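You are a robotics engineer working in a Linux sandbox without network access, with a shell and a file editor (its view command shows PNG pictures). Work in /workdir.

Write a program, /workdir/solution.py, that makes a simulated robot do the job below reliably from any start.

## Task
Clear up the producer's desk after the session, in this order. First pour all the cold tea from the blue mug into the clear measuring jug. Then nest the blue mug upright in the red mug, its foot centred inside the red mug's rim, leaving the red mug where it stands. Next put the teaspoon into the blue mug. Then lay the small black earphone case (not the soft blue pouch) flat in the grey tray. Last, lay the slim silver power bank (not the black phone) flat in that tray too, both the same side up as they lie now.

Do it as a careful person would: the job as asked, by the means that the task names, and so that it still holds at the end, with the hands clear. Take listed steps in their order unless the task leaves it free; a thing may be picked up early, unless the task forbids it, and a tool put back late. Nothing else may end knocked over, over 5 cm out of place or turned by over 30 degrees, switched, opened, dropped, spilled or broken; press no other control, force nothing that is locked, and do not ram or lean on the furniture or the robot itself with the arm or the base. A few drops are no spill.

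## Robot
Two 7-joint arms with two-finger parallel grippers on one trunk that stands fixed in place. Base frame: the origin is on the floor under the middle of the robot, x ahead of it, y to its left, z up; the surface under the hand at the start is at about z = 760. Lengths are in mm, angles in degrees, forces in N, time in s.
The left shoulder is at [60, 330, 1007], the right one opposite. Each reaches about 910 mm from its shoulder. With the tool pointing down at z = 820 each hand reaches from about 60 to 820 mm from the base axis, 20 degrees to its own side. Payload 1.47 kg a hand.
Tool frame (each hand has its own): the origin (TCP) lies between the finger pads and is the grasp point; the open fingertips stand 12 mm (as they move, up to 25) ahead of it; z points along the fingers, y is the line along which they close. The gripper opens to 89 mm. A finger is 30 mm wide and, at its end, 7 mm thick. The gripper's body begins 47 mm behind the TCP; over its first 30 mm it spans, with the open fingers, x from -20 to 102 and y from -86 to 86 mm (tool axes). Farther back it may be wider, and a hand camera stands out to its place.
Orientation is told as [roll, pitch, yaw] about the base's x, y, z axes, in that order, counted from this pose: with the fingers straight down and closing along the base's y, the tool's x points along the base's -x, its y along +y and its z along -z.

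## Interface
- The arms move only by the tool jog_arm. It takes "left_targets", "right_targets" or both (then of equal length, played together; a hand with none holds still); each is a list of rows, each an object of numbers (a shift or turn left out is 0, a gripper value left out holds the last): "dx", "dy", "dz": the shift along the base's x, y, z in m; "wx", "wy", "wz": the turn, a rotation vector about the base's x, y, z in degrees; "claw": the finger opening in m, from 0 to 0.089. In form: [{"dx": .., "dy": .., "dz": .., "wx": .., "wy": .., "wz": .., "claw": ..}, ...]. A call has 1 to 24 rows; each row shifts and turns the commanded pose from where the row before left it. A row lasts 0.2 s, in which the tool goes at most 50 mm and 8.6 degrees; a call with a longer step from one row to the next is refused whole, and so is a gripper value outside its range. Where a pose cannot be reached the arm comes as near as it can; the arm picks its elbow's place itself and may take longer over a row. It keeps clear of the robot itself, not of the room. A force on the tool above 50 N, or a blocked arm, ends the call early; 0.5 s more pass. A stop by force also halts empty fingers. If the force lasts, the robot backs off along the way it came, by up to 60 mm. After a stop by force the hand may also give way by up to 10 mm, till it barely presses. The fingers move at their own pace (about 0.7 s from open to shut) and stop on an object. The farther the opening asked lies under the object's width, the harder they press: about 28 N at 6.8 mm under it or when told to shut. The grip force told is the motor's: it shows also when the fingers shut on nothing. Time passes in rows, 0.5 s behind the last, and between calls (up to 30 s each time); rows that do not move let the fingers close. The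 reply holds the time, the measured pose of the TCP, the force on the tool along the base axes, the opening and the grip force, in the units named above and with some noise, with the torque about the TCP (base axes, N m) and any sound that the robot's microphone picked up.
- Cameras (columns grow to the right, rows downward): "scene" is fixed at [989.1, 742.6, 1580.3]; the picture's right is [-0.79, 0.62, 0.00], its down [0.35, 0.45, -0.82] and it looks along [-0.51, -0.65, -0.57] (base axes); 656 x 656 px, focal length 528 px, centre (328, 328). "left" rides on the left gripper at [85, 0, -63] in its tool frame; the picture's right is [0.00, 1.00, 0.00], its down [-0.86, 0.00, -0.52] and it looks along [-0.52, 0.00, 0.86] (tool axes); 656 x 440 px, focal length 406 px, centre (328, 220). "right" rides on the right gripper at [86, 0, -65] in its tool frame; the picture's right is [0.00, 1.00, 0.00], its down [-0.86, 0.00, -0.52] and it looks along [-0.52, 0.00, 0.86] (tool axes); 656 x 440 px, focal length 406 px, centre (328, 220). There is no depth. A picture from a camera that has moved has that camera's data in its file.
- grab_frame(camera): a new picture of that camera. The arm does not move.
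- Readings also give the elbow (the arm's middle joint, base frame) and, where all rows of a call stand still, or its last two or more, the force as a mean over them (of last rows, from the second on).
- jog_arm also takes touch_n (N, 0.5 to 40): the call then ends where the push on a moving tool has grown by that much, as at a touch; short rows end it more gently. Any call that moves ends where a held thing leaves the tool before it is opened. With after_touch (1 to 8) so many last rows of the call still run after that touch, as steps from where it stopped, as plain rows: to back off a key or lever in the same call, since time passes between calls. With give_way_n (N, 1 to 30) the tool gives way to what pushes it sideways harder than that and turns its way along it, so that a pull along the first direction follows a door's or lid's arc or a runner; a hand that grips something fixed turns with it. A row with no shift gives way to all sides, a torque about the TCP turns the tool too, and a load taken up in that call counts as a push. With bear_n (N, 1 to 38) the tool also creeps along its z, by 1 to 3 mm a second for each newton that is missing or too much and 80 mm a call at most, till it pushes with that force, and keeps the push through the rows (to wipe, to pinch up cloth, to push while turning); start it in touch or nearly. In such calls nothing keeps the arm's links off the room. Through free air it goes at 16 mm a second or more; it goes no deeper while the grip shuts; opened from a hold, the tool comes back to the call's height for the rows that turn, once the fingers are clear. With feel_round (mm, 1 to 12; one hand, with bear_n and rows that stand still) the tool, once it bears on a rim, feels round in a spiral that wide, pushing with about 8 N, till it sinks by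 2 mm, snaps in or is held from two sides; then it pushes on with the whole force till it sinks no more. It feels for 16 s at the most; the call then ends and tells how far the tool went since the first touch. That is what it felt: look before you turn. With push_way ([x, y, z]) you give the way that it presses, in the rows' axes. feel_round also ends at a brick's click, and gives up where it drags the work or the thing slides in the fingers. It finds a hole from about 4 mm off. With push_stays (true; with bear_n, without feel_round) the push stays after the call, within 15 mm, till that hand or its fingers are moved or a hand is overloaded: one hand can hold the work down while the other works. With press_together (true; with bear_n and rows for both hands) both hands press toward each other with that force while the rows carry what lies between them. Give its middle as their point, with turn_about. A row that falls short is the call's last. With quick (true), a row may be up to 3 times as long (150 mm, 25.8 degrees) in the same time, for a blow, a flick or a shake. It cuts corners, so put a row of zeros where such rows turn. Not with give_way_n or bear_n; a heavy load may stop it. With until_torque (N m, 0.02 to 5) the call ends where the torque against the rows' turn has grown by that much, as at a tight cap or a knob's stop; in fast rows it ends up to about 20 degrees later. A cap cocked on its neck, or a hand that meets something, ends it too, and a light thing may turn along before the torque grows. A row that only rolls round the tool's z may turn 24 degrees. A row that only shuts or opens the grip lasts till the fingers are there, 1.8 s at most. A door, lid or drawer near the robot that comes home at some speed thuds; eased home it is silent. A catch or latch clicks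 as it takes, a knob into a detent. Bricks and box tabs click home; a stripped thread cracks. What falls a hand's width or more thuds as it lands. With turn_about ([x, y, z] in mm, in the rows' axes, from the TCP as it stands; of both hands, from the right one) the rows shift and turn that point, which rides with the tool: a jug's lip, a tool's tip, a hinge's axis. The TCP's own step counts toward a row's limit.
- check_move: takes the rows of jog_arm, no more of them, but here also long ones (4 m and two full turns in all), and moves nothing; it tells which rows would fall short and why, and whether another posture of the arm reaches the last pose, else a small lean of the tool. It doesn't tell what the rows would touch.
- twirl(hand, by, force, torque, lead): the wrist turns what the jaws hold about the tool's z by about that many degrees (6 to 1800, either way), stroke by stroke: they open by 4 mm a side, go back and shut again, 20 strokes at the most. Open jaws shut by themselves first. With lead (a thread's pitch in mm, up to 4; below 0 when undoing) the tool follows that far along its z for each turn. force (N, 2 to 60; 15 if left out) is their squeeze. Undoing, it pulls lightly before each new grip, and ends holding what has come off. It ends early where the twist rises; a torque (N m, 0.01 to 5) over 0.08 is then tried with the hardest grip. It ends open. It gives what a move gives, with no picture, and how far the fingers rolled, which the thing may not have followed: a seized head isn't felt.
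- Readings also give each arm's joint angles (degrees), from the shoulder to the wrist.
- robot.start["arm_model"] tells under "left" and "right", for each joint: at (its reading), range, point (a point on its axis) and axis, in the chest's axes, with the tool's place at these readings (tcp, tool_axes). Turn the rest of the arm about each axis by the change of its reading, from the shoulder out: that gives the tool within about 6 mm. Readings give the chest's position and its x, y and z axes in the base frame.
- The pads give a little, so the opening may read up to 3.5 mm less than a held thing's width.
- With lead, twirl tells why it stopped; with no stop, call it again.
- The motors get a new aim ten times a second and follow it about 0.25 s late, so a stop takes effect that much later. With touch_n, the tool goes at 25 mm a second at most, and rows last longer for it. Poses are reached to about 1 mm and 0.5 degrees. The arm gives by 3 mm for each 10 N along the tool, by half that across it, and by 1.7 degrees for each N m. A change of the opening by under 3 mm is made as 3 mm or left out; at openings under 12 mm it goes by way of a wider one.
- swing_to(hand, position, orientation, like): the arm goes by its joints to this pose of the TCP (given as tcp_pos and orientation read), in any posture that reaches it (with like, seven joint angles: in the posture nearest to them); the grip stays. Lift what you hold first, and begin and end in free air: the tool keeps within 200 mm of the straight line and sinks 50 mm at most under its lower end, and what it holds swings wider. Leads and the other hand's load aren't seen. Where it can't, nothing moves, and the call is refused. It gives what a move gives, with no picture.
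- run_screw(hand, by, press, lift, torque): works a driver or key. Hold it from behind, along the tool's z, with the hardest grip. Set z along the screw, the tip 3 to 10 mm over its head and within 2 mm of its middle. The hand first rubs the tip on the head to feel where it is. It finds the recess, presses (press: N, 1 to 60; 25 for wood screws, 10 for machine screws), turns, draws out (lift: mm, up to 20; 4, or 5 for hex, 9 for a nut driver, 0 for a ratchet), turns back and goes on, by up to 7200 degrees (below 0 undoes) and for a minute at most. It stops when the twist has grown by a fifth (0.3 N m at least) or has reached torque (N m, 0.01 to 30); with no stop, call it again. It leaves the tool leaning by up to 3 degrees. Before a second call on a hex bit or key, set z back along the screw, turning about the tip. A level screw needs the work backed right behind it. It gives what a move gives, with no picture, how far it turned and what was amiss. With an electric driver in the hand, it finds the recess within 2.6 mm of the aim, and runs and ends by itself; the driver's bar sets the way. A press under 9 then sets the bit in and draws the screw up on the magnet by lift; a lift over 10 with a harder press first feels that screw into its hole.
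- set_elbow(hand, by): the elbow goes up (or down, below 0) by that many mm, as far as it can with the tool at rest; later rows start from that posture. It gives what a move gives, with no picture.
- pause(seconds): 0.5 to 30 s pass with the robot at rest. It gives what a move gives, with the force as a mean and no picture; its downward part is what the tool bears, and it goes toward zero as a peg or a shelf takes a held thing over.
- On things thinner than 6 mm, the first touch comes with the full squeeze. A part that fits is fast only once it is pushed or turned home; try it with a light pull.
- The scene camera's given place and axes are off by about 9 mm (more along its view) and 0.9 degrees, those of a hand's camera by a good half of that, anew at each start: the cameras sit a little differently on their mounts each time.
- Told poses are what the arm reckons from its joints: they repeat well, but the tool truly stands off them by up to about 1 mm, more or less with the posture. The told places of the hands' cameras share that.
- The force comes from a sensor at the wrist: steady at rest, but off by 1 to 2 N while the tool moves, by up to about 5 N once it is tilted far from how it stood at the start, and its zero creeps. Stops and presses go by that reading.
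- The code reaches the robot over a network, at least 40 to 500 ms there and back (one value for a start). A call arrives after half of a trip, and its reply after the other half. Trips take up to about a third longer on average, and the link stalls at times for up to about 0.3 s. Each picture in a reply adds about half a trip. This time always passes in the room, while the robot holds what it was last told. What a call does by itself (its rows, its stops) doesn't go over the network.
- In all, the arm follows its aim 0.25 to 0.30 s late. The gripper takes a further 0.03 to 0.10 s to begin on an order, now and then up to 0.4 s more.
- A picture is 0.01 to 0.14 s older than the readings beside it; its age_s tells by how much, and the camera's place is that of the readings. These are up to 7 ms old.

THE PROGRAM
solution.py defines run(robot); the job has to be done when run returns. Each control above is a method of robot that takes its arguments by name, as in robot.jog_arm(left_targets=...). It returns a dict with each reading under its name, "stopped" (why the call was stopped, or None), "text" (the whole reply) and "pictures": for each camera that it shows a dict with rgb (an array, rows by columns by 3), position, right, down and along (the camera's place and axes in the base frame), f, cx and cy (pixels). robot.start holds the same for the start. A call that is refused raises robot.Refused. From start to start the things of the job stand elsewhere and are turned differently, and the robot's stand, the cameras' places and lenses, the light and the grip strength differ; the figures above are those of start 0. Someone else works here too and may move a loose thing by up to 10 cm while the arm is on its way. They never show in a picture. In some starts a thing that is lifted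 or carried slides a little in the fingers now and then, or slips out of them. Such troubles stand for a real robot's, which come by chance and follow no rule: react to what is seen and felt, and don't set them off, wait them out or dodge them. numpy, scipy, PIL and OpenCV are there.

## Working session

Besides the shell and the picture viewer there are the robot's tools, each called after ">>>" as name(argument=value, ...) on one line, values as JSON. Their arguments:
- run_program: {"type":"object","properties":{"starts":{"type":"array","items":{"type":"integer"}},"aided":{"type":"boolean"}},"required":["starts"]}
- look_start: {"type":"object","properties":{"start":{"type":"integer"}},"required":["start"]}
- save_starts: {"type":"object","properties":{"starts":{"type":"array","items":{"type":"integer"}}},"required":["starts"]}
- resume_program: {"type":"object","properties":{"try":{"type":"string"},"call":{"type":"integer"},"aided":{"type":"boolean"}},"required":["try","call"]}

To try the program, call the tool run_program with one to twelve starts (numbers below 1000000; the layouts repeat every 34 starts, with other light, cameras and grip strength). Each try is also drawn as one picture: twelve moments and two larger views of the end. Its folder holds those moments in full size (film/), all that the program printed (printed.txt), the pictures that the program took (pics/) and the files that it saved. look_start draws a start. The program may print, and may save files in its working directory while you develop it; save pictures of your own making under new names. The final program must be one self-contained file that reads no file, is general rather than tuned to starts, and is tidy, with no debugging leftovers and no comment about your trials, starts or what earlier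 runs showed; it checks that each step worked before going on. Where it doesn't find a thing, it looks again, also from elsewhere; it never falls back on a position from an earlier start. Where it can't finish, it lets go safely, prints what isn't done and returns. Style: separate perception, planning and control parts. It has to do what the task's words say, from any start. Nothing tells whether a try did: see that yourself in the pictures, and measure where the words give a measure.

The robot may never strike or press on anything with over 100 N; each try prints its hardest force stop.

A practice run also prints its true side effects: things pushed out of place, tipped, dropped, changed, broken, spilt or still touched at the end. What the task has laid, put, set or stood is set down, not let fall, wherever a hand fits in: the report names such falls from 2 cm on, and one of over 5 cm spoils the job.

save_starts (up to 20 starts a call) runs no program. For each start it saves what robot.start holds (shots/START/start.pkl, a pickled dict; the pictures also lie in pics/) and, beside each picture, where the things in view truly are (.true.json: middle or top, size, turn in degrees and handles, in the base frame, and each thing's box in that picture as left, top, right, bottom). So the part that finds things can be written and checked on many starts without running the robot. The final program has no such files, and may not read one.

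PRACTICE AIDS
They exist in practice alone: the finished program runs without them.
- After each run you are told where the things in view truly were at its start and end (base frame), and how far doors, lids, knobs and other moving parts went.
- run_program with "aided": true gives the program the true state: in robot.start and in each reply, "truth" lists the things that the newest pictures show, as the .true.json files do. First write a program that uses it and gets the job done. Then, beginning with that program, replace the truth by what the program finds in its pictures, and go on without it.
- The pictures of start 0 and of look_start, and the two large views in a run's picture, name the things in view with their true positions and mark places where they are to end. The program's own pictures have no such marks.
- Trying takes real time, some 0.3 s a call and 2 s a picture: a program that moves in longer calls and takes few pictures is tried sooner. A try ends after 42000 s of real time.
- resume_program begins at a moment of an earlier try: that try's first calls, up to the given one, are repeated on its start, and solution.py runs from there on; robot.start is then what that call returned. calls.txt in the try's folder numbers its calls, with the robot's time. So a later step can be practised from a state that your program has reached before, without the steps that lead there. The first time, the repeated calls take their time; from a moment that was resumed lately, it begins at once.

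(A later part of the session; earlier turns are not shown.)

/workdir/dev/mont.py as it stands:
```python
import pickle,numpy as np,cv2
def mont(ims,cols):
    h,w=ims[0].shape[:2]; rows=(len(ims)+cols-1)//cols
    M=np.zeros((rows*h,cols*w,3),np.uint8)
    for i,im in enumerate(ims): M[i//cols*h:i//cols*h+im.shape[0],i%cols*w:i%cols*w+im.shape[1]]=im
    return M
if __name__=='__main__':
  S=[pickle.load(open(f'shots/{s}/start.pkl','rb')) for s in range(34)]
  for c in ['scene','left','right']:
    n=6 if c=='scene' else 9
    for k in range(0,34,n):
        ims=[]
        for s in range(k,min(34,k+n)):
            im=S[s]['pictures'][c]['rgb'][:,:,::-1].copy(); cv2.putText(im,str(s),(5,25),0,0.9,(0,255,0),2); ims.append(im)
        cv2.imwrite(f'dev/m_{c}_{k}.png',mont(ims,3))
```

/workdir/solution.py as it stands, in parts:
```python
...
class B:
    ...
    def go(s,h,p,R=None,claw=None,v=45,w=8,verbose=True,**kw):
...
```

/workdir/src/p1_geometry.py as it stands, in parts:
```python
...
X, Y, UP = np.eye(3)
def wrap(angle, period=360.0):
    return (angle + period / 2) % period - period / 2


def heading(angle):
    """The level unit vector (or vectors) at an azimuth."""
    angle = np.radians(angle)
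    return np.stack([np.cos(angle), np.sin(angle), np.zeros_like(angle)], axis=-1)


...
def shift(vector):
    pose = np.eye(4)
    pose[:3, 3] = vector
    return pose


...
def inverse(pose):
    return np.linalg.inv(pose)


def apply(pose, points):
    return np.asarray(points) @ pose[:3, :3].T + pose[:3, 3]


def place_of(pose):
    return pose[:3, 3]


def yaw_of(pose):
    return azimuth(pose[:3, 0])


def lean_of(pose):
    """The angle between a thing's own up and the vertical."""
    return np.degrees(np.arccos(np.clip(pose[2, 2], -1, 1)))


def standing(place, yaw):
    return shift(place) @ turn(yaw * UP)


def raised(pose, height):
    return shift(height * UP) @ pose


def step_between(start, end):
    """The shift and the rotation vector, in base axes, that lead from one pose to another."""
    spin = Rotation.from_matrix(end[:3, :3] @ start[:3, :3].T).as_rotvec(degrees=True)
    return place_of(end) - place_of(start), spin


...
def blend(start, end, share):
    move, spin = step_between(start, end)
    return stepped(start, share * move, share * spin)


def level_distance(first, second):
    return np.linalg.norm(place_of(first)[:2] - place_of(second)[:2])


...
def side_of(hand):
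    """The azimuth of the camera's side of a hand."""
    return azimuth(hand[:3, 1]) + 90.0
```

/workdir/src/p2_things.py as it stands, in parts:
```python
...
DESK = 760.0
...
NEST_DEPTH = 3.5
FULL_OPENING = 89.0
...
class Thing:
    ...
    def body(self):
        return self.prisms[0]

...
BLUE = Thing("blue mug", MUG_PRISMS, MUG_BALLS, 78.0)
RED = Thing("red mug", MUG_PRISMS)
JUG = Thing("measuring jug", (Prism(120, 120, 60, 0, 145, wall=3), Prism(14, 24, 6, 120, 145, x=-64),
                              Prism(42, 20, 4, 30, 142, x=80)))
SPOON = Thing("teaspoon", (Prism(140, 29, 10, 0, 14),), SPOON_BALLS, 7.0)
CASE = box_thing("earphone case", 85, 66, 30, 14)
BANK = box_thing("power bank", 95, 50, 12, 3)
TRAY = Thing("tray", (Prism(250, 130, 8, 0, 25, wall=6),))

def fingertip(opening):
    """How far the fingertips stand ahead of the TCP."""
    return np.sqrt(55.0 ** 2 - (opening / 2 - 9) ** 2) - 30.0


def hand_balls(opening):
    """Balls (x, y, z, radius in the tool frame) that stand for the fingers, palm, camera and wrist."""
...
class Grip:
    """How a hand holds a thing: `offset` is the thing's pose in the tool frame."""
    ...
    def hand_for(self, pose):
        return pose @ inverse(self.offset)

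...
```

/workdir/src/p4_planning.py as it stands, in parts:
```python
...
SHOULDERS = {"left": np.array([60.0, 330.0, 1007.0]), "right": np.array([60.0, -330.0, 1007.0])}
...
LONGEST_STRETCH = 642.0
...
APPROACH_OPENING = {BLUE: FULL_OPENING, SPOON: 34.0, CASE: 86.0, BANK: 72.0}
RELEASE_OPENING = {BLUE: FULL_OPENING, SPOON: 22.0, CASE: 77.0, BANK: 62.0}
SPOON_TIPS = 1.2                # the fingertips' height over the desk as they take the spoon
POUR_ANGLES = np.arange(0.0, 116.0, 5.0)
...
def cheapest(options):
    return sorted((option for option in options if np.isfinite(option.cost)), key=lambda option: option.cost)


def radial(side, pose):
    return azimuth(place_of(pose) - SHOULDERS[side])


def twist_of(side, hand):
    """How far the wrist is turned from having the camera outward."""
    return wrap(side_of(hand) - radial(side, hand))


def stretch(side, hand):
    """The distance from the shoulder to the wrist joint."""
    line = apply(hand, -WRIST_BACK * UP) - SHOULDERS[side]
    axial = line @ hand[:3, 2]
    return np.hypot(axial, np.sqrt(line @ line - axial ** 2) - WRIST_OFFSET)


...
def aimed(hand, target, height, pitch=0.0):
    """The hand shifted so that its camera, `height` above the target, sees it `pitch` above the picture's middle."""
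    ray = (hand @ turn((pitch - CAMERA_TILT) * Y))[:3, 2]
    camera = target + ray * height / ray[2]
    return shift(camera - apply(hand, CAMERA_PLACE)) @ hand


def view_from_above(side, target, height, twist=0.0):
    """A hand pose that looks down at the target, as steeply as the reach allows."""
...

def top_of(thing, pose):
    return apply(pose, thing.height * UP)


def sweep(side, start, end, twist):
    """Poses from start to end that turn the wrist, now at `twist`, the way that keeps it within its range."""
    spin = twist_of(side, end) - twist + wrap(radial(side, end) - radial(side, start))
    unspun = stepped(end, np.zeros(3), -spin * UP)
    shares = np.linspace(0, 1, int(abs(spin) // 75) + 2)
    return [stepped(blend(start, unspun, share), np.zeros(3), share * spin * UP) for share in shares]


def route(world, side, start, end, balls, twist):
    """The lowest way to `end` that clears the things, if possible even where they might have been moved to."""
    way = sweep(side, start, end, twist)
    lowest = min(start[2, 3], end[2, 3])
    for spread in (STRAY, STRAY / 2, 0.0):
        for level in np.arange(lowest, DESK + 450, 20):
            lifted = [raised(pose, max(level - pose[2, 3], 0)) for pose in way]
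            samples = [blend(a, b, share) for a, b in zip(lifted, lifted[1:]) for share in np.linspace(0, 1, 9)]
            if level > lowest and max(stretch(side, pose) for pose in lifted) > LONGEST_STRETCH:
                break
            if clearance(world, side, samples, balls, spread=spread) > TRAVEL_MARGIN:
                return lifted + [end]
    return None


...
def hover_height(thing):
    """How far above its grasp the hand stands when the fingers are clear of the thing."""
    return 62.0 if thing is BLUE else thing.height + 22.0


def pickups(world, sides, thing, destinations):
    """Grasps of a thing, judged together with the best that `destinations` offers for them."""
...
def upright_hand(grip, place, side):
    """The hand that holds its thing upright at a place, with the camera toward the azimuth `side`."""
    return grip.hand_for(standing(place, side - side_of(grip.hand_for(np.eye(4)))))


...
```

```bash
cd /workdir && cat > src/p5_control.py <<'E'

# ======================================================================================
# Control
# ======================================================================================

MOST_ROWS = 24
FINGERS_DOWN = np.diag([-1.0, 1.0, -1.0])


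class Setback(Exception):
    """Something did not go as planned; a new attempt may mend it."""


@dataclass(frozen=True)
class Pace:
    """The longest shift and turn of a row, and the number of rows over which a move gathers speed."""
    move: float
    spin: float
    ramp: int


BRISK = Pace(45.0, 8.0, 2)
CARRYING = Pace(32.0, 6.5, 3)
GENTLE = Pace(22.0, 5.0, 4)
POURING = Pace(8.0, 2.0, 2)


def row_between(start, end):
    move, spin = step_between(start, end)
    return dict(zip(("dx", "dy", "dz", "wx", "wy", "wz"), map(float, [*move / 1000, *spin])))


def eased_shares(length, ramp):
    """Shares of a way, `length` rows long at full pace, that start and end slowly."""
    count = 1
    while (speeds := np.minimum(np.minimum(np.arange(count), np.arange(count)[::-1]) + 1, ramp) / ramp).sum() < length:
        count += 1
    return np.cumsum(speeds) / speeds.sum()


def calls_along(poses, pace):
    """The way through the poses, as lists of rows that each fit into one call."""
    steps = [step_between(a, b) for a, b in zip(poses, poses[1:])]
    lengths = [max(np.linalg.norm(move) / pace.move, np.linalg.norm(spin) / pace.spin, 1e-6) for move, spin in steps]
    marks = np.concatenate([[0], np.cumsum(lengths)])
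    count = int(marks[-1] // (MOST_ROWS - pace.ramp)) + 1
    last = poses[0]
    for call in range(count):
        rows = []
        for share in eased_shares(marks[-1] / count, pace.ramp):
            where = np.interp((call + share) * marks[-1] / count, marks, np.arange(len(poses)))
            index = min(int(where), len(poses) - 2)
            pose = blend(poses[index], poses[index + 1], where - index)
            rows.append(row_between(last, pose))
            last = pose
        yield rows


class Arm:
    """One arm with its hand and camera."""

    def __init__(self, robot, side):
        self.robot, self.side, self.readings = robot, side, robot.start
        self.sign = 1 if side == "left" else -1
        self.mount = np.eye(4)      # the camera's true pose in its told frame
        self.grip = None
        self.home = None            # where the held thing stood

    def read(self, name):
        return np.array(self.readings[f"{self.side}_{name}"], float)

    @property
    def pose(self):
        pose = shift(self.read("tcp_pos"))
        pose[:3, :3] = Rotation.from_euler("xyz", self.read("orientation"), degrees=True).as_matrix() @ FINGERS_DOWN
        return pose

    @property
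    def opening(self):
        return float(self.read("finger_gap"))

    @property
    def twist(self):
        """The wrist's twist, counted on past half a turn where the joints have gone that far."""
        joints = self.read("joint angles")
        wound = self.sign * (joints[6] + joints[4] * np.cos(np.radians(joints[5])))
        twist = twist_of(self.side, self.pose)
        return twist if abs(twist) < 120 else wound + wrap(twist - wound)

    @property
    def balls(self):
        return self.grip.balls() if self.grip else hand_balls(self.opening)

    def holds(self, thing):
        return abs(self.opening - thing.grip_width) < 4.5 and self.read("finger_force") > 10

    def _jog(self, rows, **options):
        self.readings = self.robot.jog_arm(**{f"{self.side}_targets": rows}, **options)
        stopped = self.readings["stopped"]
        if self.grip and ("left the tool" in (stopped or "") or not self.holds(self.grip.thing)):
            thing, self.grip = self.grip.thing, None
            raise Setback(f"the {thing.name} left the fingers")
        return stopped

    def move(self, *poses, pace=BRISK):
        """Goes through the poses in free air."""
        for rows in calls_along([self.pose, *poses], pace):
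            if stopped := self._jog(rows):
                raise Setback(stopped)
        move, spin = step_between(self.pose, poses[-1])
        if np.linalg.norm(move) > 8 or np.linalg.norm(spin) > 4:
            raise Setback(f"the {self.side} hand fell short")

    def align(self, pose):
        """Goes to a nearby pose, and takes up what the arm falls short by."""
        for _ in range(2):
            self.move(pose, pace=Pace(10.0, 2.0, 2))

    def feel(self, pose, step, force=3.0):
        """Goes straight toward a pose in rows of `step`; tells whether the hand touched something on the way."""
        for rows in calls_along([self.pose, pose], Pace(step, 1.0, 1)):
            if self._jog(rows, touch_n=force):
                return True
        return False

    def rest(self, seconds=0.5):
        self.readings = self.robot.pause(seconds=seconds)

    def open(self, opening):
        self.grip = None
        self._jog([{"claw": opening / 1000}])

    def close_on(self, grip):
        """Takes hold with a firm but bounded squeeze; tells whether the thing is between the pads."""
        self._jog([{"claw": max(grip.thing.grip_width - 12, 0) / 1000}])
        self.rest()
        if self.holds(grip.thing):
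            self.grip = grip
        return self.grip is not None

    def reaches(self, poses):
        """Whether the arm, from where it stands, can go through the poses."""
        poses = [self.pose, *poses]
        rows = [row_between(a, b) for a, b in zip(poses, poses[1:])]
        try:
            return "fall short" not in self.robot.check_move(**{f"{self.side}_targets": rows[:MOST_ROWS]})["text"]
        except self.robot.Refused:
            return False

    def is_contorted(self):
        joints = self.read("joint angles")
        return abs(joints[2]) > 35 or abs(joints[4]) > 60

    def swing(self, pose):
        """Goes by the joints to a pose in free air, with the elbow up; tells whether it could."""
        orientation = Rotation.from_matrix(pose[:3, :3] @ FINGERS_DOWN).as_euler("xyz", degrees=True)
        like = [-self.sign * radial(self.side, pose), -20, 0, 110, 0, 60, self.sign * twist_of(self.side, pose)]
        try:
            self.readings = self.robot.swing_to(hand=self.side, position=place_of(pose).tolist(),
                                                orientation=orientation.tolist(), like=[float(a) for a in like])
        except self.robot.Refused:
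            return False
        return not self.readings["stopped"]

    def look(self):
        self.rest()
        picture = self.robot.grab_frame(camera=self.side)["pictures"][self.side]
        return View(picture, self.mount, self.pose, self.opening, self.grip)

E
cat > src/p6_job.py <<'E'

# ======================================================================================
# The job
# ======================================================================================

ATTEMPTS = 5
UNMOVED = 15.0                  # a thing seen within this of where it was expected has not been moved
OUTLOOK_HEIGHT = 520.0
OUTLOOKS = [("right", 540, -370), ("left", 470, 400), ("left", 640, 30), ("right", 660, -140), ("right", 420, -170),
            ("left", 380, 540), ("right", 660, -520), ("left", 450, 180), ("right", 400, -480), ("left", 600, 520)]


def outlook(side, x, y, twist=0.0):
    return view_from_above(side, np.array([x, y, DESK]), OUTLOOK_HEIGHT, twist)


class Job:
    def __init__(self, robot):
        self.arms = {side: Arm(robot, side) for side in SHOULDERS}
        self.parks = {side: outlook(side, x, y) for side, x, y in OUTLOOKS[:2]}
        self.world = {}
        self.poured = False

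    # ------------------------------------------------------------ moving about

    def surroundings(self, arm):
        return {thing: pose for thing, pose in self.world.items() if not (arm.grip and thing is arm.grip.thing)}

    def pace(self, arm):
        if arm.grip is None:
            return BRISK
        return GENTLE if arm.grip.thing is BLUE and not self.poured else CARRYING

    def travel(self, arm, pose):
        """Takes the hand to a pose, over the things on the way."""
        way = route(self.surroundings(arm), arm.side, arm.pose, pose, arm.balls, arm.twist)
        if way is None:
            raise Setback(f"no clear way for the {arm.side} hand")
        for leg in (way[:1], way[1:-1], way[-1:]):
            if len(leg) > 1 or not same_pose(arm.pose, leg[0]):
                arm.move(*leg, pace=self.pace(arm))

    def park(self, arm):
        park = self.parks[arm.side]
        if not same_pose(arm.pose, park):
            self.travel(arm, park)
        if arm.is_contorted():
            arm.swing(park)

    def choose(self, options, arm=None):
        """The cheapest option that the arm can follow from where it stands."""
        for option in cheapest(options)[:10]:
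            mover = arm or self.arms[option.side]
            if mover.reaches(itinerary(mover.side, mover.pose, mover.twist, option.poses)):
                return option
        raise Setback("no way is in reach")

    # ------------------------------------------------------------ keeping track of things

    def sight(self, view, thing):
        """Notes where a view shows a thing; returns how far that is from where it was, or None."""
        before = self.world.get(thing)
        pose = find(view, thing, self.world)
        if pose is None:
            return None
        self.world[thing] = pose
        return np.inf if before is None else displacement(thing, before, pose)

    def survey(self, *things):
        """Looks at the desk from one outlook after the other until all these things have been seen."""
        missing, outlooks = list(things), [(*spot, twist) for twist in (0, 60) for spot in OUTLOOKS]
        while missing and outlooks:
            if missing[0] in self.world:
                place = place_of(self.world[missing[0]])[:2]
                outlooks.sort(key=lambda spot: np.linalg.norm(place - spot[1:3]) + 5 * spot[3])
            side, *spot = outlooks.pop(0)
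            arm = self.arms[side]
            self.park_others(arm)
            self.travel(arm, outlook(side, *spot))
            view = arm.look()
            for thing in THINGS:
                if self.sight(view, thing) is not None and thing in missing:
                    missing.remove(thing)
        if missing:
            raise Setback(f"the {missing[0].name} is not to be seen")

    def park_others(self, arm):
        for other in self.arms.values():
            if other is not arm:
                self.park(other)

    def confirm(self, arm, thing):
        """Measures a thing from close by; it has to be where it was expected."""
        view = arm.look()
        if arm.grip:
            arm.grip = held_grip(view) or arm.grip
        moved = self.sight(view, thing)
        if moved is None or moved > UNMOVED:
            raise Setback(f"the {thing.name} is not where it was expected")

    def approach(self, arm, target, planner, viewpoint):
        """Carries the held thing to a sight of its target, following that if it has moved; returns the plan."""
        searches = [np.zeros(3), 70 * UP, *(70 * (UP + heading(angle)) for angle in (0, 180, 90, 270))]
        for _ in range(len(searches) + 3):
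            plan = self.choose(planner(self.surroundings(arm), arm.side, arm.grip), arm)
            self.travel(arm, within_reach(arm.side, shift(searches[0]) @ viewpoint(plan.poses[0])))
            view = arm.look()
            arm.grip = held_grip(view) or arm.grip
            moved = self.sight(view, target)
            if moved is None:
                searches.pop(0)
                if not searches:
                    break
            elif moved < UNMOVED:
                return self.choose(planner(self.surroundings(arm), arm.side, arm.grip), arm)
            else:
                searches[0] = np.zeros(3)
        raise Setback(f"the {target.name} is not to be seen")

    # ------------------------------------------------------------ taking and putting down

    def take(self, thing, *destinations):
        plan = self.choose(pickups(self.world, SHOULDERS, thing, destinations))
        arm, hover = self.arms[plan.side], hover_height(thing)
        self.park_others(arm)
        arm.open(APPROACH_OPENING[thing])
        self.travel(arm, within_reach(arm.side, raised(plan.grip.hand_for(self.world[thing]), hover + 60)))
        self.confirm(arm, thing)
        arm.move(raised(plan.grip.hand_for(self.world[thing]), hover), pace=CARRYING)
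        self.confirm(arm, thing)
        grasp = plan.grip.hand_for(self.world[thing])
        arm.align(raised(grasp, hover))
        if arm.feel(raised(grasp, 6 if thing is SPOON else 0), 4.0):
            raise Setback(f"the fingers met something above the {thing.name}")
        if thing is SPOON:
            arm.feel(raised(grasp, -6), 1.0)
            arm.move(raised(arm.pose, SPOON_TIPS))
        arm.home = self.world[thing]
        if not arm.close_on(Grip(thing, inverse(raised(grasp, arm.pose[2, 3] - grasp[2, 3])) @ arm.home)):
            raise Setback(f"the fingers missed the {thing.name}")
        arm.move(raised(arm.pose, LIFT), pace=self.pace(arm))
        return arm

    def lower(self, arm, pose):
        """Lets the held thing down until it touches; it has to get about as low as the pose says."""
        arm.align(raised(pose, min(arm.pose[2, 3] - pose[2, 3], 60)))
        touched = arm.feel(raised(pose, 8), 4.0) or arm.feel(raised(pose, -12), 1.2)
        if not touched or arm.pose[2, 3] > pose[2, 3] + 10:
            raise Setback(f"the {arm.grip.thing.name} did not come to rest as expected")

    def let_go(self, arm):
        thing = arm.grip.thing
        self.world[thing] = arm.pose @ arm.grip.offset
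        arm.open(RELEASE_OPENING[thing])
        arm.move(raised(arm.pose, hover_height(thing) + 10), pace=GENTLE)

    def put_back(self, arm):
        pose = arm.grip.hand_for(arm.home)
        self.travel(arm, raised(pose, LIFT))
        self.lower(arm, pose)
        self.let_go(arm)

    def recover(self):
        """Leaves both hands empty and parked."""
        for arm in self.arms.values():
            try:
                if arm.pose[2, 3] < DESK + 300:
                    if arm.grip is None:
                        arm.open(min(max(arm.opening, 30) + 12, FULL_OPENING))
                    arm.move(within_reach(arm.side, raised(arm.pose, 70)), pace=GENTLE)
                if arm.grip:
                    self.put_back(arm)
                self.park(arm)
            except Setback as setback:
                print(f"While recovering: {setback}")

    # ------------------------------------------------------------ the steps

    def prepare(self):
        for side in ("left", "right"):
            if not self.arms[side].swing(self.parks[side]):
                self.park(self.arms[side])
        self.survey(*THINGS)
        self.calibrate(self.arms["right"], BLUE)
        self.calibrate(self.arms["left"], TRAY)

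    def calibrate(self, arm, thing):
        self.park_others(arm)
        views = []
        for height, twist in ((420, 0), (260, 65), (260, -65)):
            self.travel(arm, view_from_above(arm.side, top_of(thing, self.world[thing]), height - (70 if thing is BLUE else 0), twist))
            views.append(arm.look())
            self.sight(views[-1], thing)
        self.park(arm)

    def pour(self, arm):
        plan = self.approach(arm, JUG, pours, lambda hand: aimed(hand, top_of(JUG, self.world[JUG]), 250, 14))
        flowing = np.searchsorted(POUR_ANGLES, 30)
        self.travel(arm, plan.poses[0])
        arm.move(*plan.poses[1:flowing + 1], pace=Pace(12.0, 3.0, 3))
        arm.move(*plan.poses[flowing + 1:], pace=POURING)
        arm.rest(3.0)
        arm.move(*plan.poses[-2::-1], pace=GENTLE)
        self.poured = True

    def nest(self, arm):
        self.approach(arm, RED, nestings, lambda hand: aimed(hand, top_of(RED, self.world[RED]), 235, 15))
        side = side_of(arm.pose)

        def seat():
            return upright_hand(arm.grip, top_of(RED, self.world[RED]) - NEST_DEPTH * UP, side)

        def depth_at(across, along):
            spot = shift(across * heading(side + 90) + along * heading(side)) @ seat()
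            arm.move(raised(arm.pose, max(spot[2, 3] + 8 - arm.pose[2, 3], 0)), pace=GENTLE)
            arm.align(raised(spot, 8))
            if not arm.feel(raised(spot, -7), 0.8, force=2.5):
                raise Setback("the blue mug did not meet the red one")
            return -arm.pose[2, 3]

        arm.move(shift(-60 * heading(side)) @ raised(seat(), 22), pace=GENTLE)
        self.confirm(arm, RED)
        arm.move(raised(seat(), 22), pace=GENTLE)
        on_rim = depth_at(8, 0)
        probes = [(0, 0), *(radius * heading(angle)[:2] for radius in (2.5, 4.5) for angle in range(0, 360, 60))]
        if not any(depth_at(*probe) > on_rim + 0.6 * NEST_DEPTH for probe in probes):
            raise Setback("the blue mug's foot did not sink into the red mug")
        self.let_go(arm)
        self.confirm(arm, BLUE)

    def move_mug(self):
        self.survey(BLUE, JUG, RED)
        arm = self.take(BLUE, *([nestings] if self.poured else [pours, nestings]))
        if not self.poured:
            self.pour(arm)
        self.nest(arm)
        self.park(arm)

    def stow_spoon(self):
        self.survey(SPOON, BLUE)
        arm = self.take(SPOON, spoon_drops)
        plan = self.approach(arm, BLUE, spoon_drops,
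                             lambda hand: aimed(view_from_above(arm.side, top_of(BLUE, self.world[BLUE]), 190),
                                                top_of(BLUE, self.world[BLUE]), 190, 10))
        self.travel(arm, plan.poses[0])
        if arm.feel(plan.poses[1], 4.0):
            raise Setback("the teaspoon met the rim")
        self.lower(arm, plan.poses[-1])
        self.world[SPOON] = arm.pose @ arm.grip.offset
        arm.open(RELEASE_OPENING[SPOON])
        arm.move(arm.pose @ shift(-50 * UP), pace=GENTLE)
        self.travel(arm, view_from_above(arm.side, top_of(BLUE, self.world[BLUE]), 220))
        self.confirm(arm, BLUE)
        self.park(arm)

    def stow(self, thing):
        self.survey(thing, TRAY)
        arm = self.take(thing, tray_slots)
        plan = self.approach(arm, TRAY, tray_slots, lambda hand: aimed(hand, top_of(TRAY, self.world[TRAY]), 260, 8))
        self.travel(arm, plan.poses[0])
        self.lower(arm, plan.poses[-1])
        self.let_go(arm)
        self.confirm(arm, thing)
        self.park(arm)

    def attempt(self, step):
        for _ in range(ATTEMPTS):
            try:
                step()
                return True
            except Setback as setback:
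                print(f"Setback: {setback}")
                self.recover()
        return False


def run(robot):
    job = Job(robot)
    steps = [("finding the things", job.prepare),
             ("pouring the tea and nesting the mugs", job.move_mug),
             ("putting the teaspoon into the blue mug", job.stow_spoon),
             ("laying the earphone case in the tray", lambda: job.stow(CASE)),
             ("laying the power bank in the tray", lambda: job.stow(BANK))]
    for index, (_, step) in enumerate(steps):
        if not job.attempt(step):
            print("Not done: " + "; ".join(name for name, _ in steps[index:]))
            return
    print("The desk is cleared.")
E
python - <<'E'
s=open('/workdir/src/p4_planning.py').read()
s=s.replace('''def top_of(thing, pose):
    return apply(pose, thing.height * UP)


''','''def within_reach(side, hand):
    """The pose, drawn toward the shoulder as far as it takes to reach it with ease."""
    while stretch(side, hand) > LONGEST_STRETCH - 15:
        hand = shift(-5 * heading(radial(side, hand))) @ hand
    return hand


''')
s=s.replace('''def route(world''','''def itinerary(side, start, twist, poses):
    """A few poses that stand for the whole way from start through the poses, for a check of the reach."""
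    way = []
    for pose in poses:
        spin = np.linalg.norm(step_between(start, pose)[1])
        if spin > 25 or np.linalg.norm(step_between(start, pose)[0]) > 30 and spin < 1 or pose is poses[-1]:
            way += sweep(side, start, pose, twist)[1:]
            start, twist = pose, twist_of(side, pose)
    return way


def route(world''')
s=s.replace("SPOON_TIPS =","LIFT = 45.0\nSPOON_TIPS =",1)
open('/workdir/src/p4_planning.py','w').write(s)
s=open('/workdir/src/p2_things.py').read()
s=s.replace('''

def fingertip(''','''THINGS = (BLUE, RED, JUG, SPOON, TRAY, CASE, BANK)


def top_of(thing, pose):
    return apply(pose, thing.height * UP)


def displacement(thing, before, after):
    """How far a thing has moved, a turn counting by the way that its ends go."""
    spin = 0.0 if thing in (RED, JUG) else wrap(yaw_of(after) - yaw_of(before), 180.0)
    return np.linalg.norm(place_of(after) - place_of(before)) + abs(np.radians(spin)) * thing.body.length / 2


def fingertip(''',1)
open('/workdir/src/p2_things.py','w').write(s)
s=open('/workdir/src/p1_geometry.py').read()
s=s.replace('''def level_distance''','''def same_pose(first, second):
    move, spin = step_between(first, second)
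    return np.linalg.norm(move) < 4 and np.linalg.norm(spin) < 2


def level_distance''')
open('/workdir/src/p1_geometry.py','w').write(s)
E
cat > dev/harness.py <<'E'

# ---------------- practice harness
import pickle, time as _time, traceback
ORACLE = __ORACLE__
LOG = []; STATE = dict(truth=[], calls=0, known={})
NAMES = {'measuring jug': (JUG, 13.5, 0), 'teaspoon': (SPOON, 0, 0), 'earphone case': (CASE, 0, 90), 'slim power bank': (BANK, 0, 90), 'drive tray': (TRAY, 0, 0)}
def true_poses(truth):
    out = {}; mugs = []
    for t in truth or []:
        if 'centre' not in t:
            if t['name'] == 'drive tray' and TRAY not in out: out[TRAY] = (standing([*t['top'][:2], DESK], t['yaw']), 0)
            continue
        c = np.array(t['centre'], float)
        if t['name'] == 'mug':
            p = c - 19 * heading(t['yaw']); p[2] = c[2] - 47.3; mugs.append((standing(p, t['yaw']), t['tilt']))
        elif t['name'] in NAMES:
            th, off, dy = NAMES[t['name']]; p = c - off * heading(t['yaw']); p[2] = c[2] - th.height / 2
            out[th] = (standing(p, t['yaw'] + dy), t['tilt'])
    K = STATE['known']
    if len(mugs) == 2: out[BLUE], out[RED] = mugs
    elif len(mugs) == 1 and RED in K:
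        out[RED if np.linalg.norm(place_of(mugs[0][0]) - place_of(K[RED][0])) < 3 else BLUE] = mugs[0]
    for th, (p, tl) in out.items():
        if p[2, 3] < DESK + 1.2: p[2, 3] = DESK
    return out
class Spy:
    def __init__(s, robot): s._r = robot; s.start = robot.start; s.Refused = robot.Refused; s.job = None; s.last = robot.start; s.note(robot.start, 'start')
    def note(s, r, name):
        T = true_poses(r.get('truth')); K = STATE['known']
        for th, (p, tl) in T.items():
            held = s.job and any(a.grip and a.grip.thing is th for a in s.job.arms.values())
            if th in K and not held and not K[th][2] and np.linalg.norm(place_of(p) - place_of(K[th][0])) > 3:
                print('  TRUTH moved', th.name, np.round(place_of(K[th][0])), '->', np.round(place_of(p)), 'yaw', round(yaw_of(K[th][0])), round(yaw_of(p)), 'tilt', tl, 'call', STATE['calls'], name)
            K[th] = (p, tl, held)
        STATE['truth'] = r.get('truth'); STATE['T'] = T
    def __getattr__(s, name):
        f = getattr(s._r, name)
        def g(**kw):
            STATE['calls'] += 1
            r = f(**kw); s.note(r, name)
            if name not in ('grab_frame', 'check_move'): s.last = r
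            e = dict(n=STATE['calls'], name=name, kw=kw, r={k: v for k, v in r.items() if k != 'pictures'})
            if name == 'grab_frame':
                side = kw['camera']; a = s.job.arms[side]
                e.update(side=side, pic={k: v for k, v in r['pictures'][side].items() if k != 'rgb'}, hand=a.pose, opening=a.opening, mount=a.mount.copy(),
                         grip=a.grip and (a.grip.thing.name, a.grip.offset.copy()), world={t.name: p.copy() for t, p in s.job.world.items()},
                         true={t.name: v for t, v in STATE['T'].items()}, known={t.name: v[:2] for t, v in STATE['known'].items()},
                         stack=[x.name for x in traceback.extract_stack()[:-1] if x.name in STACK], finds=[])
                STATE['e'] = e
            if name == 'check_move' and 'short' in r['text']: print('  check', STATE['calls'], r['text'][:150])
            if r.get('stopped') and 'as much as' not in r['stopped']: print('  stop', STATE['calls'], r['stopped'][:110])
            LOG.append(e); return r
        return g
STACK = {'survey', 'calibrate', 'take', 'approach', 'pour', 'nest', 'stow_spoon', 'stow', 'confirm', 'move_mug', 'prepare', 'inspect'}
if ORACLE:
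    class View:
        def __init__(s, picture, mount, hand, opening, grip): s.hand, s.grip, s.T = hand, grip, STATE['T']
    def find(view, thing, world):
        if thing not in view.T or view.T[thing][1] > 15: return None
        return view.T[thing][0]
    def held_grip(view):
        g = view.grip
        if g.thing in view.T:
            p, tl = view.T[g.thing]; q = view.hand @ g.offset; d = place_of(p) - place_of(q)
            if np.linalg.norm(d) > 2.5 or tl > 2: print('  in hand', g.thing.name, np.round(d, 1), 'yaw', round(wrap(yaw_of(p) - yaw_of(q), 180)), 'tilt', tl, round(lean_of(q)), 'call', STATE['calls'])
            if g.thing is BLUE: return Grip(BLUE, inverse(view.hand) @ shift(d) @ q)
_run, _Job = run, Job
def run(robot):
    spy = Spy(robot); t0 = _time.process_time()
    class J(_Job):
        def __init__(s, r): super().__init__(r); spy.job = s
        def attempt(s, step):
            ok = super().attempt(step); print('  step', ok, 'call', STATE['calls'], 't', spy.last['time_s']); return ok
    globals()['Job'] = J
    try: _run(spy)
    finally:
        pickle.dump(LOG, open('log.pkl', 'wb')); print('  cpu %.0f' % (_time.process_time() - t0))
E
cat > dev/build.py <<'E'
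import sys,glob
mode=sys.argv[1]
parts=sorted(glob.glob('/workdir/src/p*.py'))
if mode=='oracle': parts=[p for p in parts if 'p3' not in p]
s=''.join(open(p).read() for p in parts)
if mode!='final': s+=open('/workdir/dev/harness.py').read().replace('__ORACLE__',str(mode=='oracle'))
open('/workdir/solution.py','w').write(s); compile(s,'solution.py','exec'); print(len(s.splitlines()),'lines')
E
python dev/build.py oracle
```

```text
1015 lines
```

>>> run_program(starts=[0,1], aided=true)

```text
start 0: the program ran to its end; ended at 296 s after 191 calls; force stops 0; side effects: none; picture: runs/009_start0/film.png
truly, at the start (base frame, mm): mug middle [436.0, -341.0, 807.0], turned 61.0 degrees; measuring jug middle [712.0, -439.0, 832.0], turned 27.0 degrees; mug middle [694.0, -63.0, 807.0], turned 149.0 degrees; teaspoon middle [528.0, -143.0, 767.0], turned -75.0 degrees; earphone case middle [491.0, 459.0, 809.0], turned -74.0 degrees; drive tray top [480.0, 80.0, 763.0], turned -90.0 degrees; slim power bank middle [613.0, 70.0, 766.0], turned 167.0 degrees
truly, at the end (base frame, mm): mug middle [692.0, -65.0, 898.0], turned 156.0 degrees; measuring jug middle [712.0, -439.0, 832.0], turned 27.0 degrees; mug middle [694.0, -63.0, 807.0], turned 149.0 degrees; teaspoon middle [722.0, -71.0, 919.0], turned -170.0 degrees; earphone case middle [480.0, 20.0, 779.0], turned -180.0 degrees; drive tray top [480.0, 80.0, 763.0], turned -90.0 degrees; slim power bank middle [480.0, 135.0, 770.0], turned 180.0 degrees; soft pouch middle [487.0, 576.0, 809.0]; padded laptop sleeve middle [465.0, 547.0, 777.0], turned -89.0 degrees; right light bar middle [912.0, -442.0, 1091.0], turned -90.0 degrees; mobile phone middle [475.0, 269.0, 764.0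], turned -93.0 degrees
truly, parts that move: headphone amplifier drums level knob turns from 0 (shut) to 270 (open) degrees: -0 at the start, -0 to -0 on the way, -0 at the end; keyboard tray slides from 0 (shut) to 170 (open) mm: 0 at the start, 0 to 0 on the way, 0 at the end; headphone amplifier singer level knob turns from 0 (shut) to 270 (open) degrees: -0 at the start, -0 to -0 on the way, -0 at the end; microphone preamp gain knob turns from 0 (shut) to 270 (open) degrees: -0 at the start, -0 to -0 on the way, -0 at the end; headphone amplifier guest level knob turns from 0 (shut) to 270 (open) degrees: -0 at the start, -0 to -0 on the way, -0 at the end; left light bar power key slides from 0 (shut) to 3 (open) mm: -0 at the start, -0 to -0 on the way, -0 at the end
  step True call 24 t 43.5
  in hand blue mug [ 1.6  0.3 -0.5] yaw 0 tilt 3 0 call 60
  step True call 79 t 135.0
  in hand teaspoon [-3.9 -3.3 -2.1] yaw -1 tilt 46 46 call 105
  step True call 121 t 197.7
  step True call 154 t 243.4
  step True call 191 t 295.4
The desk is cleared.
  cpu 3

start 1: the program ran to its end; ended at 283 s after 191 calls; force stops 0; side effects: none; picture: runs/009_start1/film.png
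truly, at the start (base frame, mm): mug middle [403.0, -448.0, 807.0], turned 119.0 degrees; measuring jug middle [649.0, -563.0, 832.0], turned 141.0 degrees; mug middle [775.0, -160.0, 807.0], turned -83.0 degrees; teaspoon middle [483.0, -230.0, 767.0], turned 173.0 degrees; earphone case middle [415.0, 358.0, 809.0], turned -87.0 degrees; drive tray top [480.0, -20.0, 763.0], turned -90.0 degrees; slim power bank middle [777.0, 34.0, 766.0], turned 93.0 degrees; drive tray middle [480.0, -20.0, 772.0], turned -90.0 degrees; mobile phone middle [475.0, 169.0, 764.0], turned -93.0 degrees
truly, at the end (base frame, mm): mug middle [760.0, -155.0, 899.0], turned -135.0 degrees; measuring jug middle [649.0, -563.0, 832.0], turned 141.0 degrees; mug middle [775.0, -160.0, 807.0], turned -83.0 degrees; teaspoon middle [791.0, -140.0, 921.0], turned -176.0 degrees; earphone case middle [480.0, -81.0, 779.0], turned 180.0 degrees; drive tray top [480.0, -20.0, 763.0], turned -90.0 degrees; slim power bank middle [479.0, 25.0, 770.0], turned 0.0 degrees; soft pouch middle [487.0, 476.0, 809.0]; padded laptop sleeve middle [465.0, 447.0, 777.0], turned -89.0 degrees
truly, parts that move: keyboard tray slides from 0 (shut) to 170 (open) mm: 0 at the start, 0 to 0 on the way, 0 at the end; right light bar power key slides from 0 (shut) to 3 (open) mm: -0 at the start, -0 to -0 on the way, -0 at the end; microphone preamp gain knob turns from 0 (shut) to 270 (open) degrees: -0 at the start, -0 to -0 on the way, -0 at the end; headphone amplifier singer level knob turns from 0 (shut) to 270 (open) degrees: -0 at the start, -0 to -0 on the way, -0 at the end; headphone amplifier drums level knob turns from 0 (shut) to 270 (open) degrees: -0 at the start, -0 to -0 on the way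, -0 at the end; headphone amplifier guest level knob turns from 0 (shut) to 270 (open) degrees: -0 at the start, -0 to -0 on the way, -0 at the end
  step True call 24 t 41.9
  step True call 80 t 133.6
  in hand teaspoon [-5.1 -1.6 -1.7] yaw 0 tilt 46 46 call 106
  step True call 122 t 187.9
  step True call 153 t 229.1
  step True call 191 t 283.4
The desk is cleared.
  cpu 3
```

View /workdir/runs/009_start1/film.png

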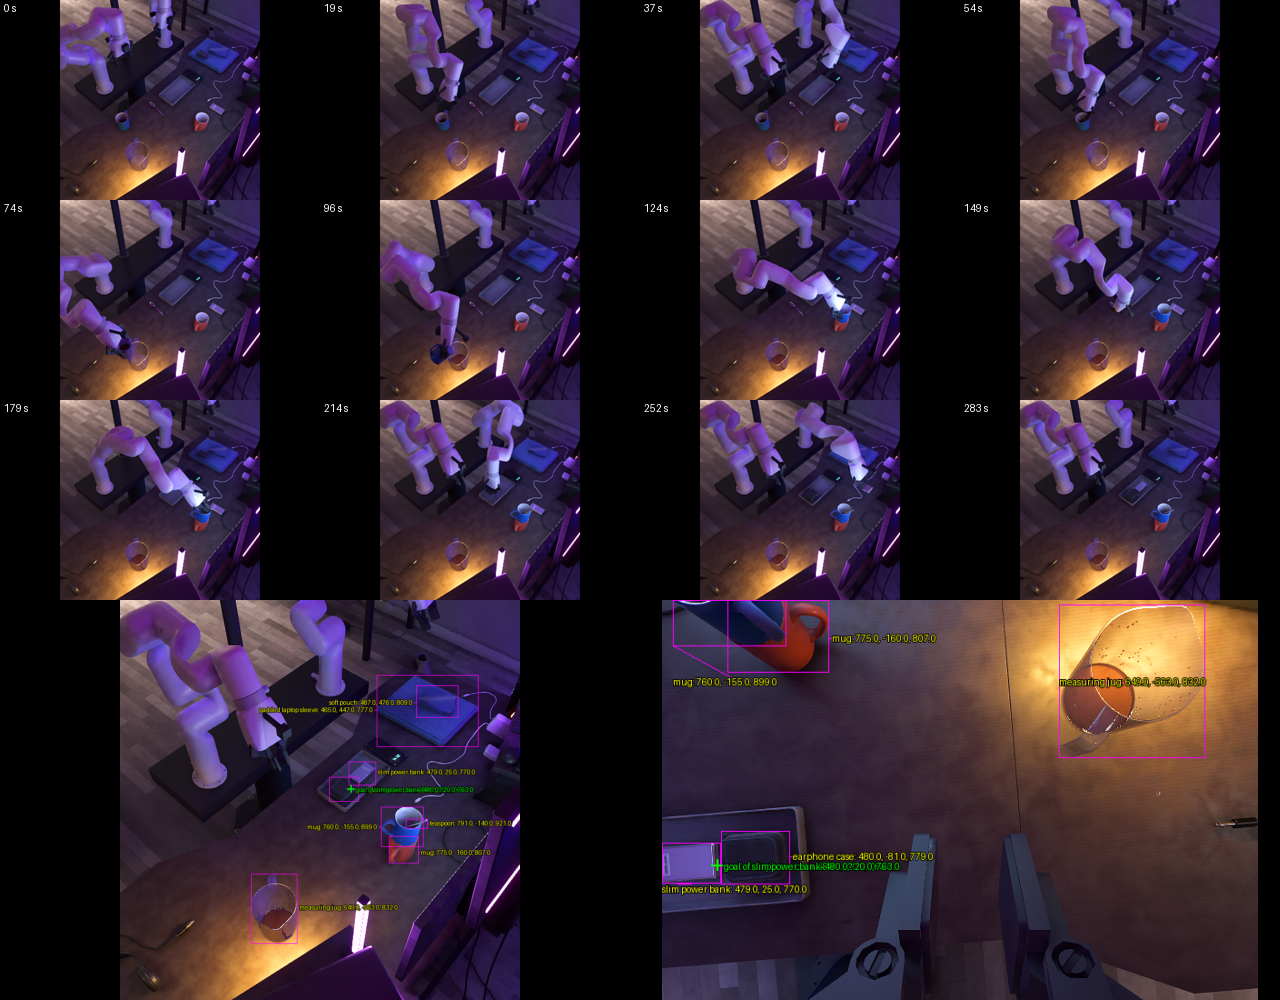

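```bash
cd /workdir && cat > dev/lg.py <<'E'
import pickle,glob,cv2,sys,numpy as np
sys.path.insert(0,'/workdir/dev')
from mont import mont
def load(run): return pickle.load(open(f'/workdir/runs/{run}/log.pkl','rb'))
def rgb(run,e): return np.ascontiguousarray(cv2.imread(f"/workdir/runs/{run}/pics/{e['n']:03d}_{e['side']}.png")[:,:,::-1])
def frames(run): return [e for e in load(run) if e['name']=='grab_frame']
def sheet(items,cols=4,scale=.7,gamma=.75,out='/workdir/dev/v.png'):
    ims=[]
    for run,e in items:
        im=(255*(rgb(run,e)[:,:,::-1]/255.)**gamma).astype(np.uint8); im=cv2.resize(im,None,fx=scale,fy=scale,interpolation=cv2.INTER_AREA)
        cv2.putText(im,f"{run[4:]} {e['n']} {'/'.join(e['stack'][-2:])}",(3,14),0,0.45,(0,255,0),1); ims.append(im)
    cv2.imwrite(out,mont(ims,cols))
def calls(run,a=0,b=9999):
    for e in load(run):
        if a<=e['n']<=b and e['name'] not in('grab_frame','check_move'):
            r=e['r']; k=e['kw']; h='left' if 'left_targets' in k or k.get('hand')=='left' else 'right'
            print(e['n'],e['name'][:3],h[0],len(k.get(h+'_targets',[])),r['time_s'],r[h+'_tcp_pos'],'J',np.round(r[h+'_joint angles']).astype(int).tolist(),'el',round(r[h+'_elbow'][2]),'F',r.get(h+'_mean force',r[h+'_contact_force']),'g',r[h+'_finger_gap'],'T' if r['stopped'] else '')
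if __name__=='__main__':
    run=sys.argv[2]
    if sys.argv[1]=='c': calls(run,*map(int,sys.argv[3:]))
    else:
        a,b=map(int,sys.argv[3:5]) if len(sys.argv)>3 else (0,9999)
        sheet([(run,e) for e in frames(run) if a<=e['n']<=b])
E
python dev/lg.py c 009_start1 25 100; python dev/lg.py s 009_start1 25 200
```

```text
25 jog r 5 43.5 [363.2, -463.8, 1180.0] J [-17, -50, -4, 133, -5, 66, 4] el 1234 F [0.0, 0.0, -0.2] g 88.9 
26 pau r 0 44.6 [363.5, -463.3, 1180.4] J [-17, -50, -4, 134, -5, 66, 4] el 1234 F [-0.04, -0.06, -0.18] g 88.9 
29 jog r 1 46.0 [363.5, -463.3, 1180.4] J [-17, -50, -4, 134, -5, 66, 4] el 1234 F [-0.04, -0.06, -0.17] g 88.9 
30 jog r 10 48.6 [412.2, -464.2, 953.1] J [-62, -34, 57, 146, -15, 49, 92] el 1266 F [-0.2, 0.2, 0.3] g 88.9 
31 pau r 0 49.7 [411.9, -464.4, 953.4] J [-62, -34, 56, 146, -15, 49, 92] el 1266 F [0.06, -0.05, 0.2] g 88.9 
33 jog r 4 51.2 [412.6, -464.3, 894.1] J [-71, -29, 68, 150, -20, 41, 101] el 1272 F [0.1, 0.1, 0.1] g 88.9 
34 pau r 0 52.3 [412.4, -464.5, 894.4] J [-70, -29, 67, 150, -20, 41, 101] el 1272 F [0.13, -0.12, 0.03] g 88.9 
36 jog r 1 53.2 [413.1, -465.1, 893.3] J [-71, -29, 68, 150, -20, 40, 101] el 1273 F [0.0, 0.0, 0.0] g 88.9 
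37 jog r 1 54.1 [411.7, -465.0, 894.5] J [-71, -29, 68, 150, -20, 41, 101] el 1272 F [-0.1, 0.0, -0.2] g 88.9 
38 jog r 16 58.0 [411.8, -464.1, 831.8] J [-90, -27, 88, 152, -25, 32, 111] el 1268 F [0.2, -0.2, 0.2] g 88.9 
39 jog r 1 59.0 [412.1, -464.1, 832.0] J [-89, -27, 88, 152, -25, 32, 111] el 1268 F [0.28, -0.26, 0.33] g 78.0 
40 pau r 0 60.0 [412.1, -464.1, 832.0] J [-89, -27, 88, 152, -25, 32, 111] el 1268 F [0.66, -0.19, 0.51] g 78.0 
41 jog r 5 61.6 [411.8, -464.3, 876.7] J [-75, -28, 72, 150, -22, 38, 104] el 1273 F [-0.2, 0.0, -3.7] g 78.0 
43 jog r 9 64.2 [411.7, -464.6, 997.5] J [-58, -36, 51, 142, -15, 56, 88] el 1263 F [0.0, -0.3, -3.9] g 78.0 
44 jog r 13 67.4 [608.8, -453.5, 1048.4] J [-108, -14, 101, 111, -28, 50, 78] el 1290 F [-0.1, -0.4, -3.8] g 78.0 
45 pau r 0 68.5 [608.6, -453.6, 1048.4] J [-107, -14, 100, 111, -28, 50, 78] el 1290 F [-0.24, -0.22, -3.75] g 78.0 
48 jog r 22 73.7 [639.0, -622.0, 1017.6] J [-95, 63, 90, 95, -44, 52, -30] el 1139 F [0.0, 0.0, -3.8] g 78.0 
49 jog r 3 75.0 [639.1, -622.1, 995.8] J [-95, 66, 90, 96, -46, 51, -31] el 1128 F [-0.2, 0.2, -3.9] g 78.0 
50 jog r 13 78.2 [637.3, -628.6, 996.8] J [-89, 47, 82, 98, -60, 54, -24] el 1202 F [0.1, -0.1, -3.7] g 78.0 
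51 jog r 23 83.4 [641.7, -618.0, 968.5] J [-64, 36, 63, 101, -88, 70, -11] el 1230 F [-0.3, -0.3, -3.8] g 78.0 
52 jog r 23 88.6 [653.6, -589.3, 1001.3] J [-36, 40, 45, 98, -110, 100, -14] el 1206 F [-0.1, -0.1, -3.1] g 78.0 
53 pau r 0 92.2 [653.5, -589.6, 1001.3] J [-37, 40, 45, 98, -110, 100, -14] el 1206 F [-0.25, -0.33, -3.01] g 78.0 
54 jog r 15 95.8 [638.4, -623.2, 971.4] J [-75, 37, 69, 101, -77, 60, -15] el 1230 F [-0.1, -0.1, -2.9] g 78.0 
55 jog r 15 99.4 [638.9, -622.9, 996.5] J [-95, 64, 89, 96, -45, 50, -31] el 1134 F [0.0, -0.1, -3.1] g 78.0 
57 jog r 1 100.3 [638.5, -622.1, 1005.4] J [-95, 64, 89, 96, -44, 51, -31] el 1137 F [0.1, 0.0, -3.4] g 78.0 
58 jog r 17 104.3 [649.6, -174.2, 1006.0] J [-61, 22, 79, 119, -53, 22, 38] el 1274 F [0.0, -0.5, -3.1] g 78.0 
59 jog r 2 105.4 [648.9, -173.6, 983.9] J [-56, 22, 73, 120, -57, 19, 42] el 1272 F [0.3, -0.1, -3.0] g 78.0 
60 pau r 0 106.4 [649.2, -173.6, 984.3] J [-57, 22, 73, 120, -57, 19, 41] el 1272 F [0.03, -0.19, -3.03] g 78.0 
63 jog r 7 108.6 [714.4, -157.5, 945.0] J [-36, 36, 56, 105, -68, 24, 46] el 1226 F [-0.3, 0.0, -3.0] g 78.0 
64 pau r 0 109.7 [714.5, -157.5, 945.2] J [-36, 36, 56, 105, -68, 24, 46] el 1226 F [-0.01, -0.06, -2.95] g 78.0 
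66 jog r 6 111.6 [771.7, -141.7, 944.1] J [-26, 46, 53, 90, -67, 30, 40] el 1189 F [-0.3, -0.1, -2.7] g 78.0 
67 jog r 1 112.4 [771.5, -141.7, 944.3] J [-26, 46, 53, 90, -67, 30, 40] el 1189 F [-0.26, -0.09, -2.95] g 78.0 
68 jog r 3 113.7 [769.3, -133.9, 929.6] J [-25, 46, 51, 90, -69, 28, 43] el 1185 F [-0.3, 0.0, -2.9] g 78.0 
69 jog r 1 114.5 [768.8, -134.4, 929.8] J [-25, 46, 51, 90, -68, 28, 43] el 1186 F [0.1, -0.1, -2.8] g 78.0 
70 jog r 19 116.9 [768.8, -134.1, 925.5] J [-24, 46, 50, 90, -69, 28, 43] el 1185 F [-0.3, 0.0, -1.7] g 78.0 T
71 jog r 1 117.7 [769.3, -134.3, 929.9] J [-25, 46, 51, 90, -68, 28, 43] el 1186 F [-0.1, -0.1, -3.0] g 78.0 
72 jog r 2 118.7 [770.9, -141.7, 929.7] J [-26, 46, 51, 90, -68, 28, 42] el 1186 F [0.1, -0.2, -2.9] g 78.0 
73 jog r 1 119.6 [771.8, -142.4, 929.5] J [-26, 46, 51, 90, -68, 28, 42] el 1185 F [0.2, 0.0, -2.9] g 78.0 
74 jog r 19 123.0 [772.6, -142.2, 922.1] J [-25, 47, 50, 90, -68, 27, 42] el 1182 F [0.9, -0.7, -2.2] g 78.0 T
75 jog r 1 124.0 [771.3, -142.1, 921.9] J [-25, 47, 50, 90, -68, 27, 42] el 1183 F [0.11, -0.33, -0.46] g 88.5 
76 jog r 7 126.0 [771.8, -141.9, 994.2] J [-28, 42, 56, 88, -59, 33, 34] el 1203 F [-0.1, -0.1, -0.2] g 88.5 
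77 pau r 0 127.1 [771.8, -142.2, 994.2] J [-28, 42, 56, 88, -59, 33, 34] el 1203 F [-0.26, -0.2, -0.1] g 88.5 
79 jog r 10 129.8 [499.5, -366.3, 1179.7] J [-119, 46, 140, 119, -44, 71, 33] el 1240 F [0.0, -0.4, 0.1] g 88.5 
80 swi r 0 133.6 [500.3, -366.3, 1179.7] J [0, -29, -4, 122, -3, 56, 2] el 1288 F [0.0, -0.4, -0.2] g 88.5 
81 jog r 6 135.4 [383.3, -185.8, 1179.3] J [16, -46, 5, 132, 6, 63, -5] el 1247 F [0.1, -0.2, 0.1] g 88.5 
82 pau r 0 136.5 [383.4, -186.9, 1179.5] J [16, -46, 5, 132, 6, 63, -5] el 1247 F [0.03, -0.37, -0.12] g 88.5 
85 jog r 1 137.9 [383.4, -186.9, 1179.5] J [16, -46, 5, 132, 6, 63, -5] el 1247 F [0.02, -0.36, -0.13] g 33.6 
86 jog r 8 140.2 [507.9, -233.3, 945.1] J [6, 10, 5, 106, 3, 78, 16] el 1286 F [0.1, -0.1, 0.5] g 33.6 
87 jog r 3 141.4 [507.0, -232.7, 884.8] J [6, 14, 5, 112, 4, 68, 16] el 1279 F [0.4, -0.2, 0.3] g 33.6 
88 pau r 0 142.4 [506.8, -232.7, 885.0] J [6, 14, 5, 112, 4, 68, 16] el 1279 F [0.06, -0.29, 0.26] g 33.6 
90 jog r 4 143.9 [507.0, -232.8, 824.7] J [6, 19, 5, 115, 4, 60, 15] el 1266 F [0.1, -0.1, 0.3] g 33.6 
91 pau r 0 145.0 [507.1, -232.9, 825.0] J [6, 19, 5, 115, 4, 60, 15] el 1266 F [0.06, -0.11, 0.33] g 33.6 
93 jog r 1 145.9 [507.1, -232.9, 825.0] J [6, 19, 5, 115, 4, 60, 15] el 1266 F [0.1, -0.2, 0.4] g 33.6 
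94 jog r 1 146.7 [507.1, -232.9, 825.0] J [6, 19, 5, 115, 4, 60, 15] el 1266 F [0.0, -0.1, 0.3] g 33.6 
95 jog r 8 148.9 [507.2, -232.9, 794.6] J [6, 22, 4, 116, 3, 56, 15] el 1258 F [0.2, 0.1, 0.2] g 33.6 
96 jog r 12 151.5 [507.4, -232.9, 787.1] J [6, 23, 4, 116, 3, 55, 15] el 1255 F [0.0, 0.0, 0.7] g 33.6 T
97 jog r 1 152.3 [507.1, -232.9, 788.2] J [6, 23, 4, 116, 3, 55, 15] el 1256 F [-0.2, -0.2, 0.2] g 33.6 
98 jog r 1 153.5 [507.1, -232.9, 788.1] J [6, 23, 4, 116, 3, 55, 15] el 1256 F [-0.04, -0.11, 0.21] g 8.0 
99 pau r 0 154.6 [507.1, -232.9, 788.1] J [6, 23, 4, 116, 3, 55, 15] el 1256 F [-0.04, -0.13, 0.18] g 8.0 
100 jog r 4 156.0 [507.6, -232.6, 833.3] J [6, 18, 5, 115, 4, 61, 16] el 1268 F [-0.1, -0.3, -0.4] g 8.0 [ WARN:0@0.031] global loadsave.cpp:275 findDecoder imread_('/workdir/runs/009_start1/pics/027_right.png'): can't open/read file: check file path/integrity
Traceback (most recent call last):
  File "/workdir/dev/lg.py", line 23, in <module>
    sheet([(run,e) for e in frames(run) if a<=e['n']<=b])
    ~~~~~^^^^^^^^^^^^^^^^^^^^^^^^^^^^^^^^^^^^^^^^^^^^^^^^
  File "/workdir/dev/lg.py", line 10, in sheet
    im=(255*(rgb(run,e)[:,:,::-1]/255.)**gamma).astype(np.uint8); im=cv2.resize(im,None,fx=scale,fy=scale,interpolation=cv2.INTER_AREA)
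             ~~~^^^^^^^
  File "/workdir/dev/lg.py", line 5, in rgb
    def rgb(run,e): return np.ascontiguousarray(cv2.imread(f"/workdir/runs/{run}/pics/{e['n']:03d}_{e['side']}.png")[:,:,::-1])
                                                ~~~~~~~~~~~~~~~~~~~~~~~~~~~~~~~~~~~~~~~~~~~~~~~~~~~~~~~~~~~~~~~~~~~~^^^^^^^^^^
TypeError: 'NoneType' object is not subscriptable
```

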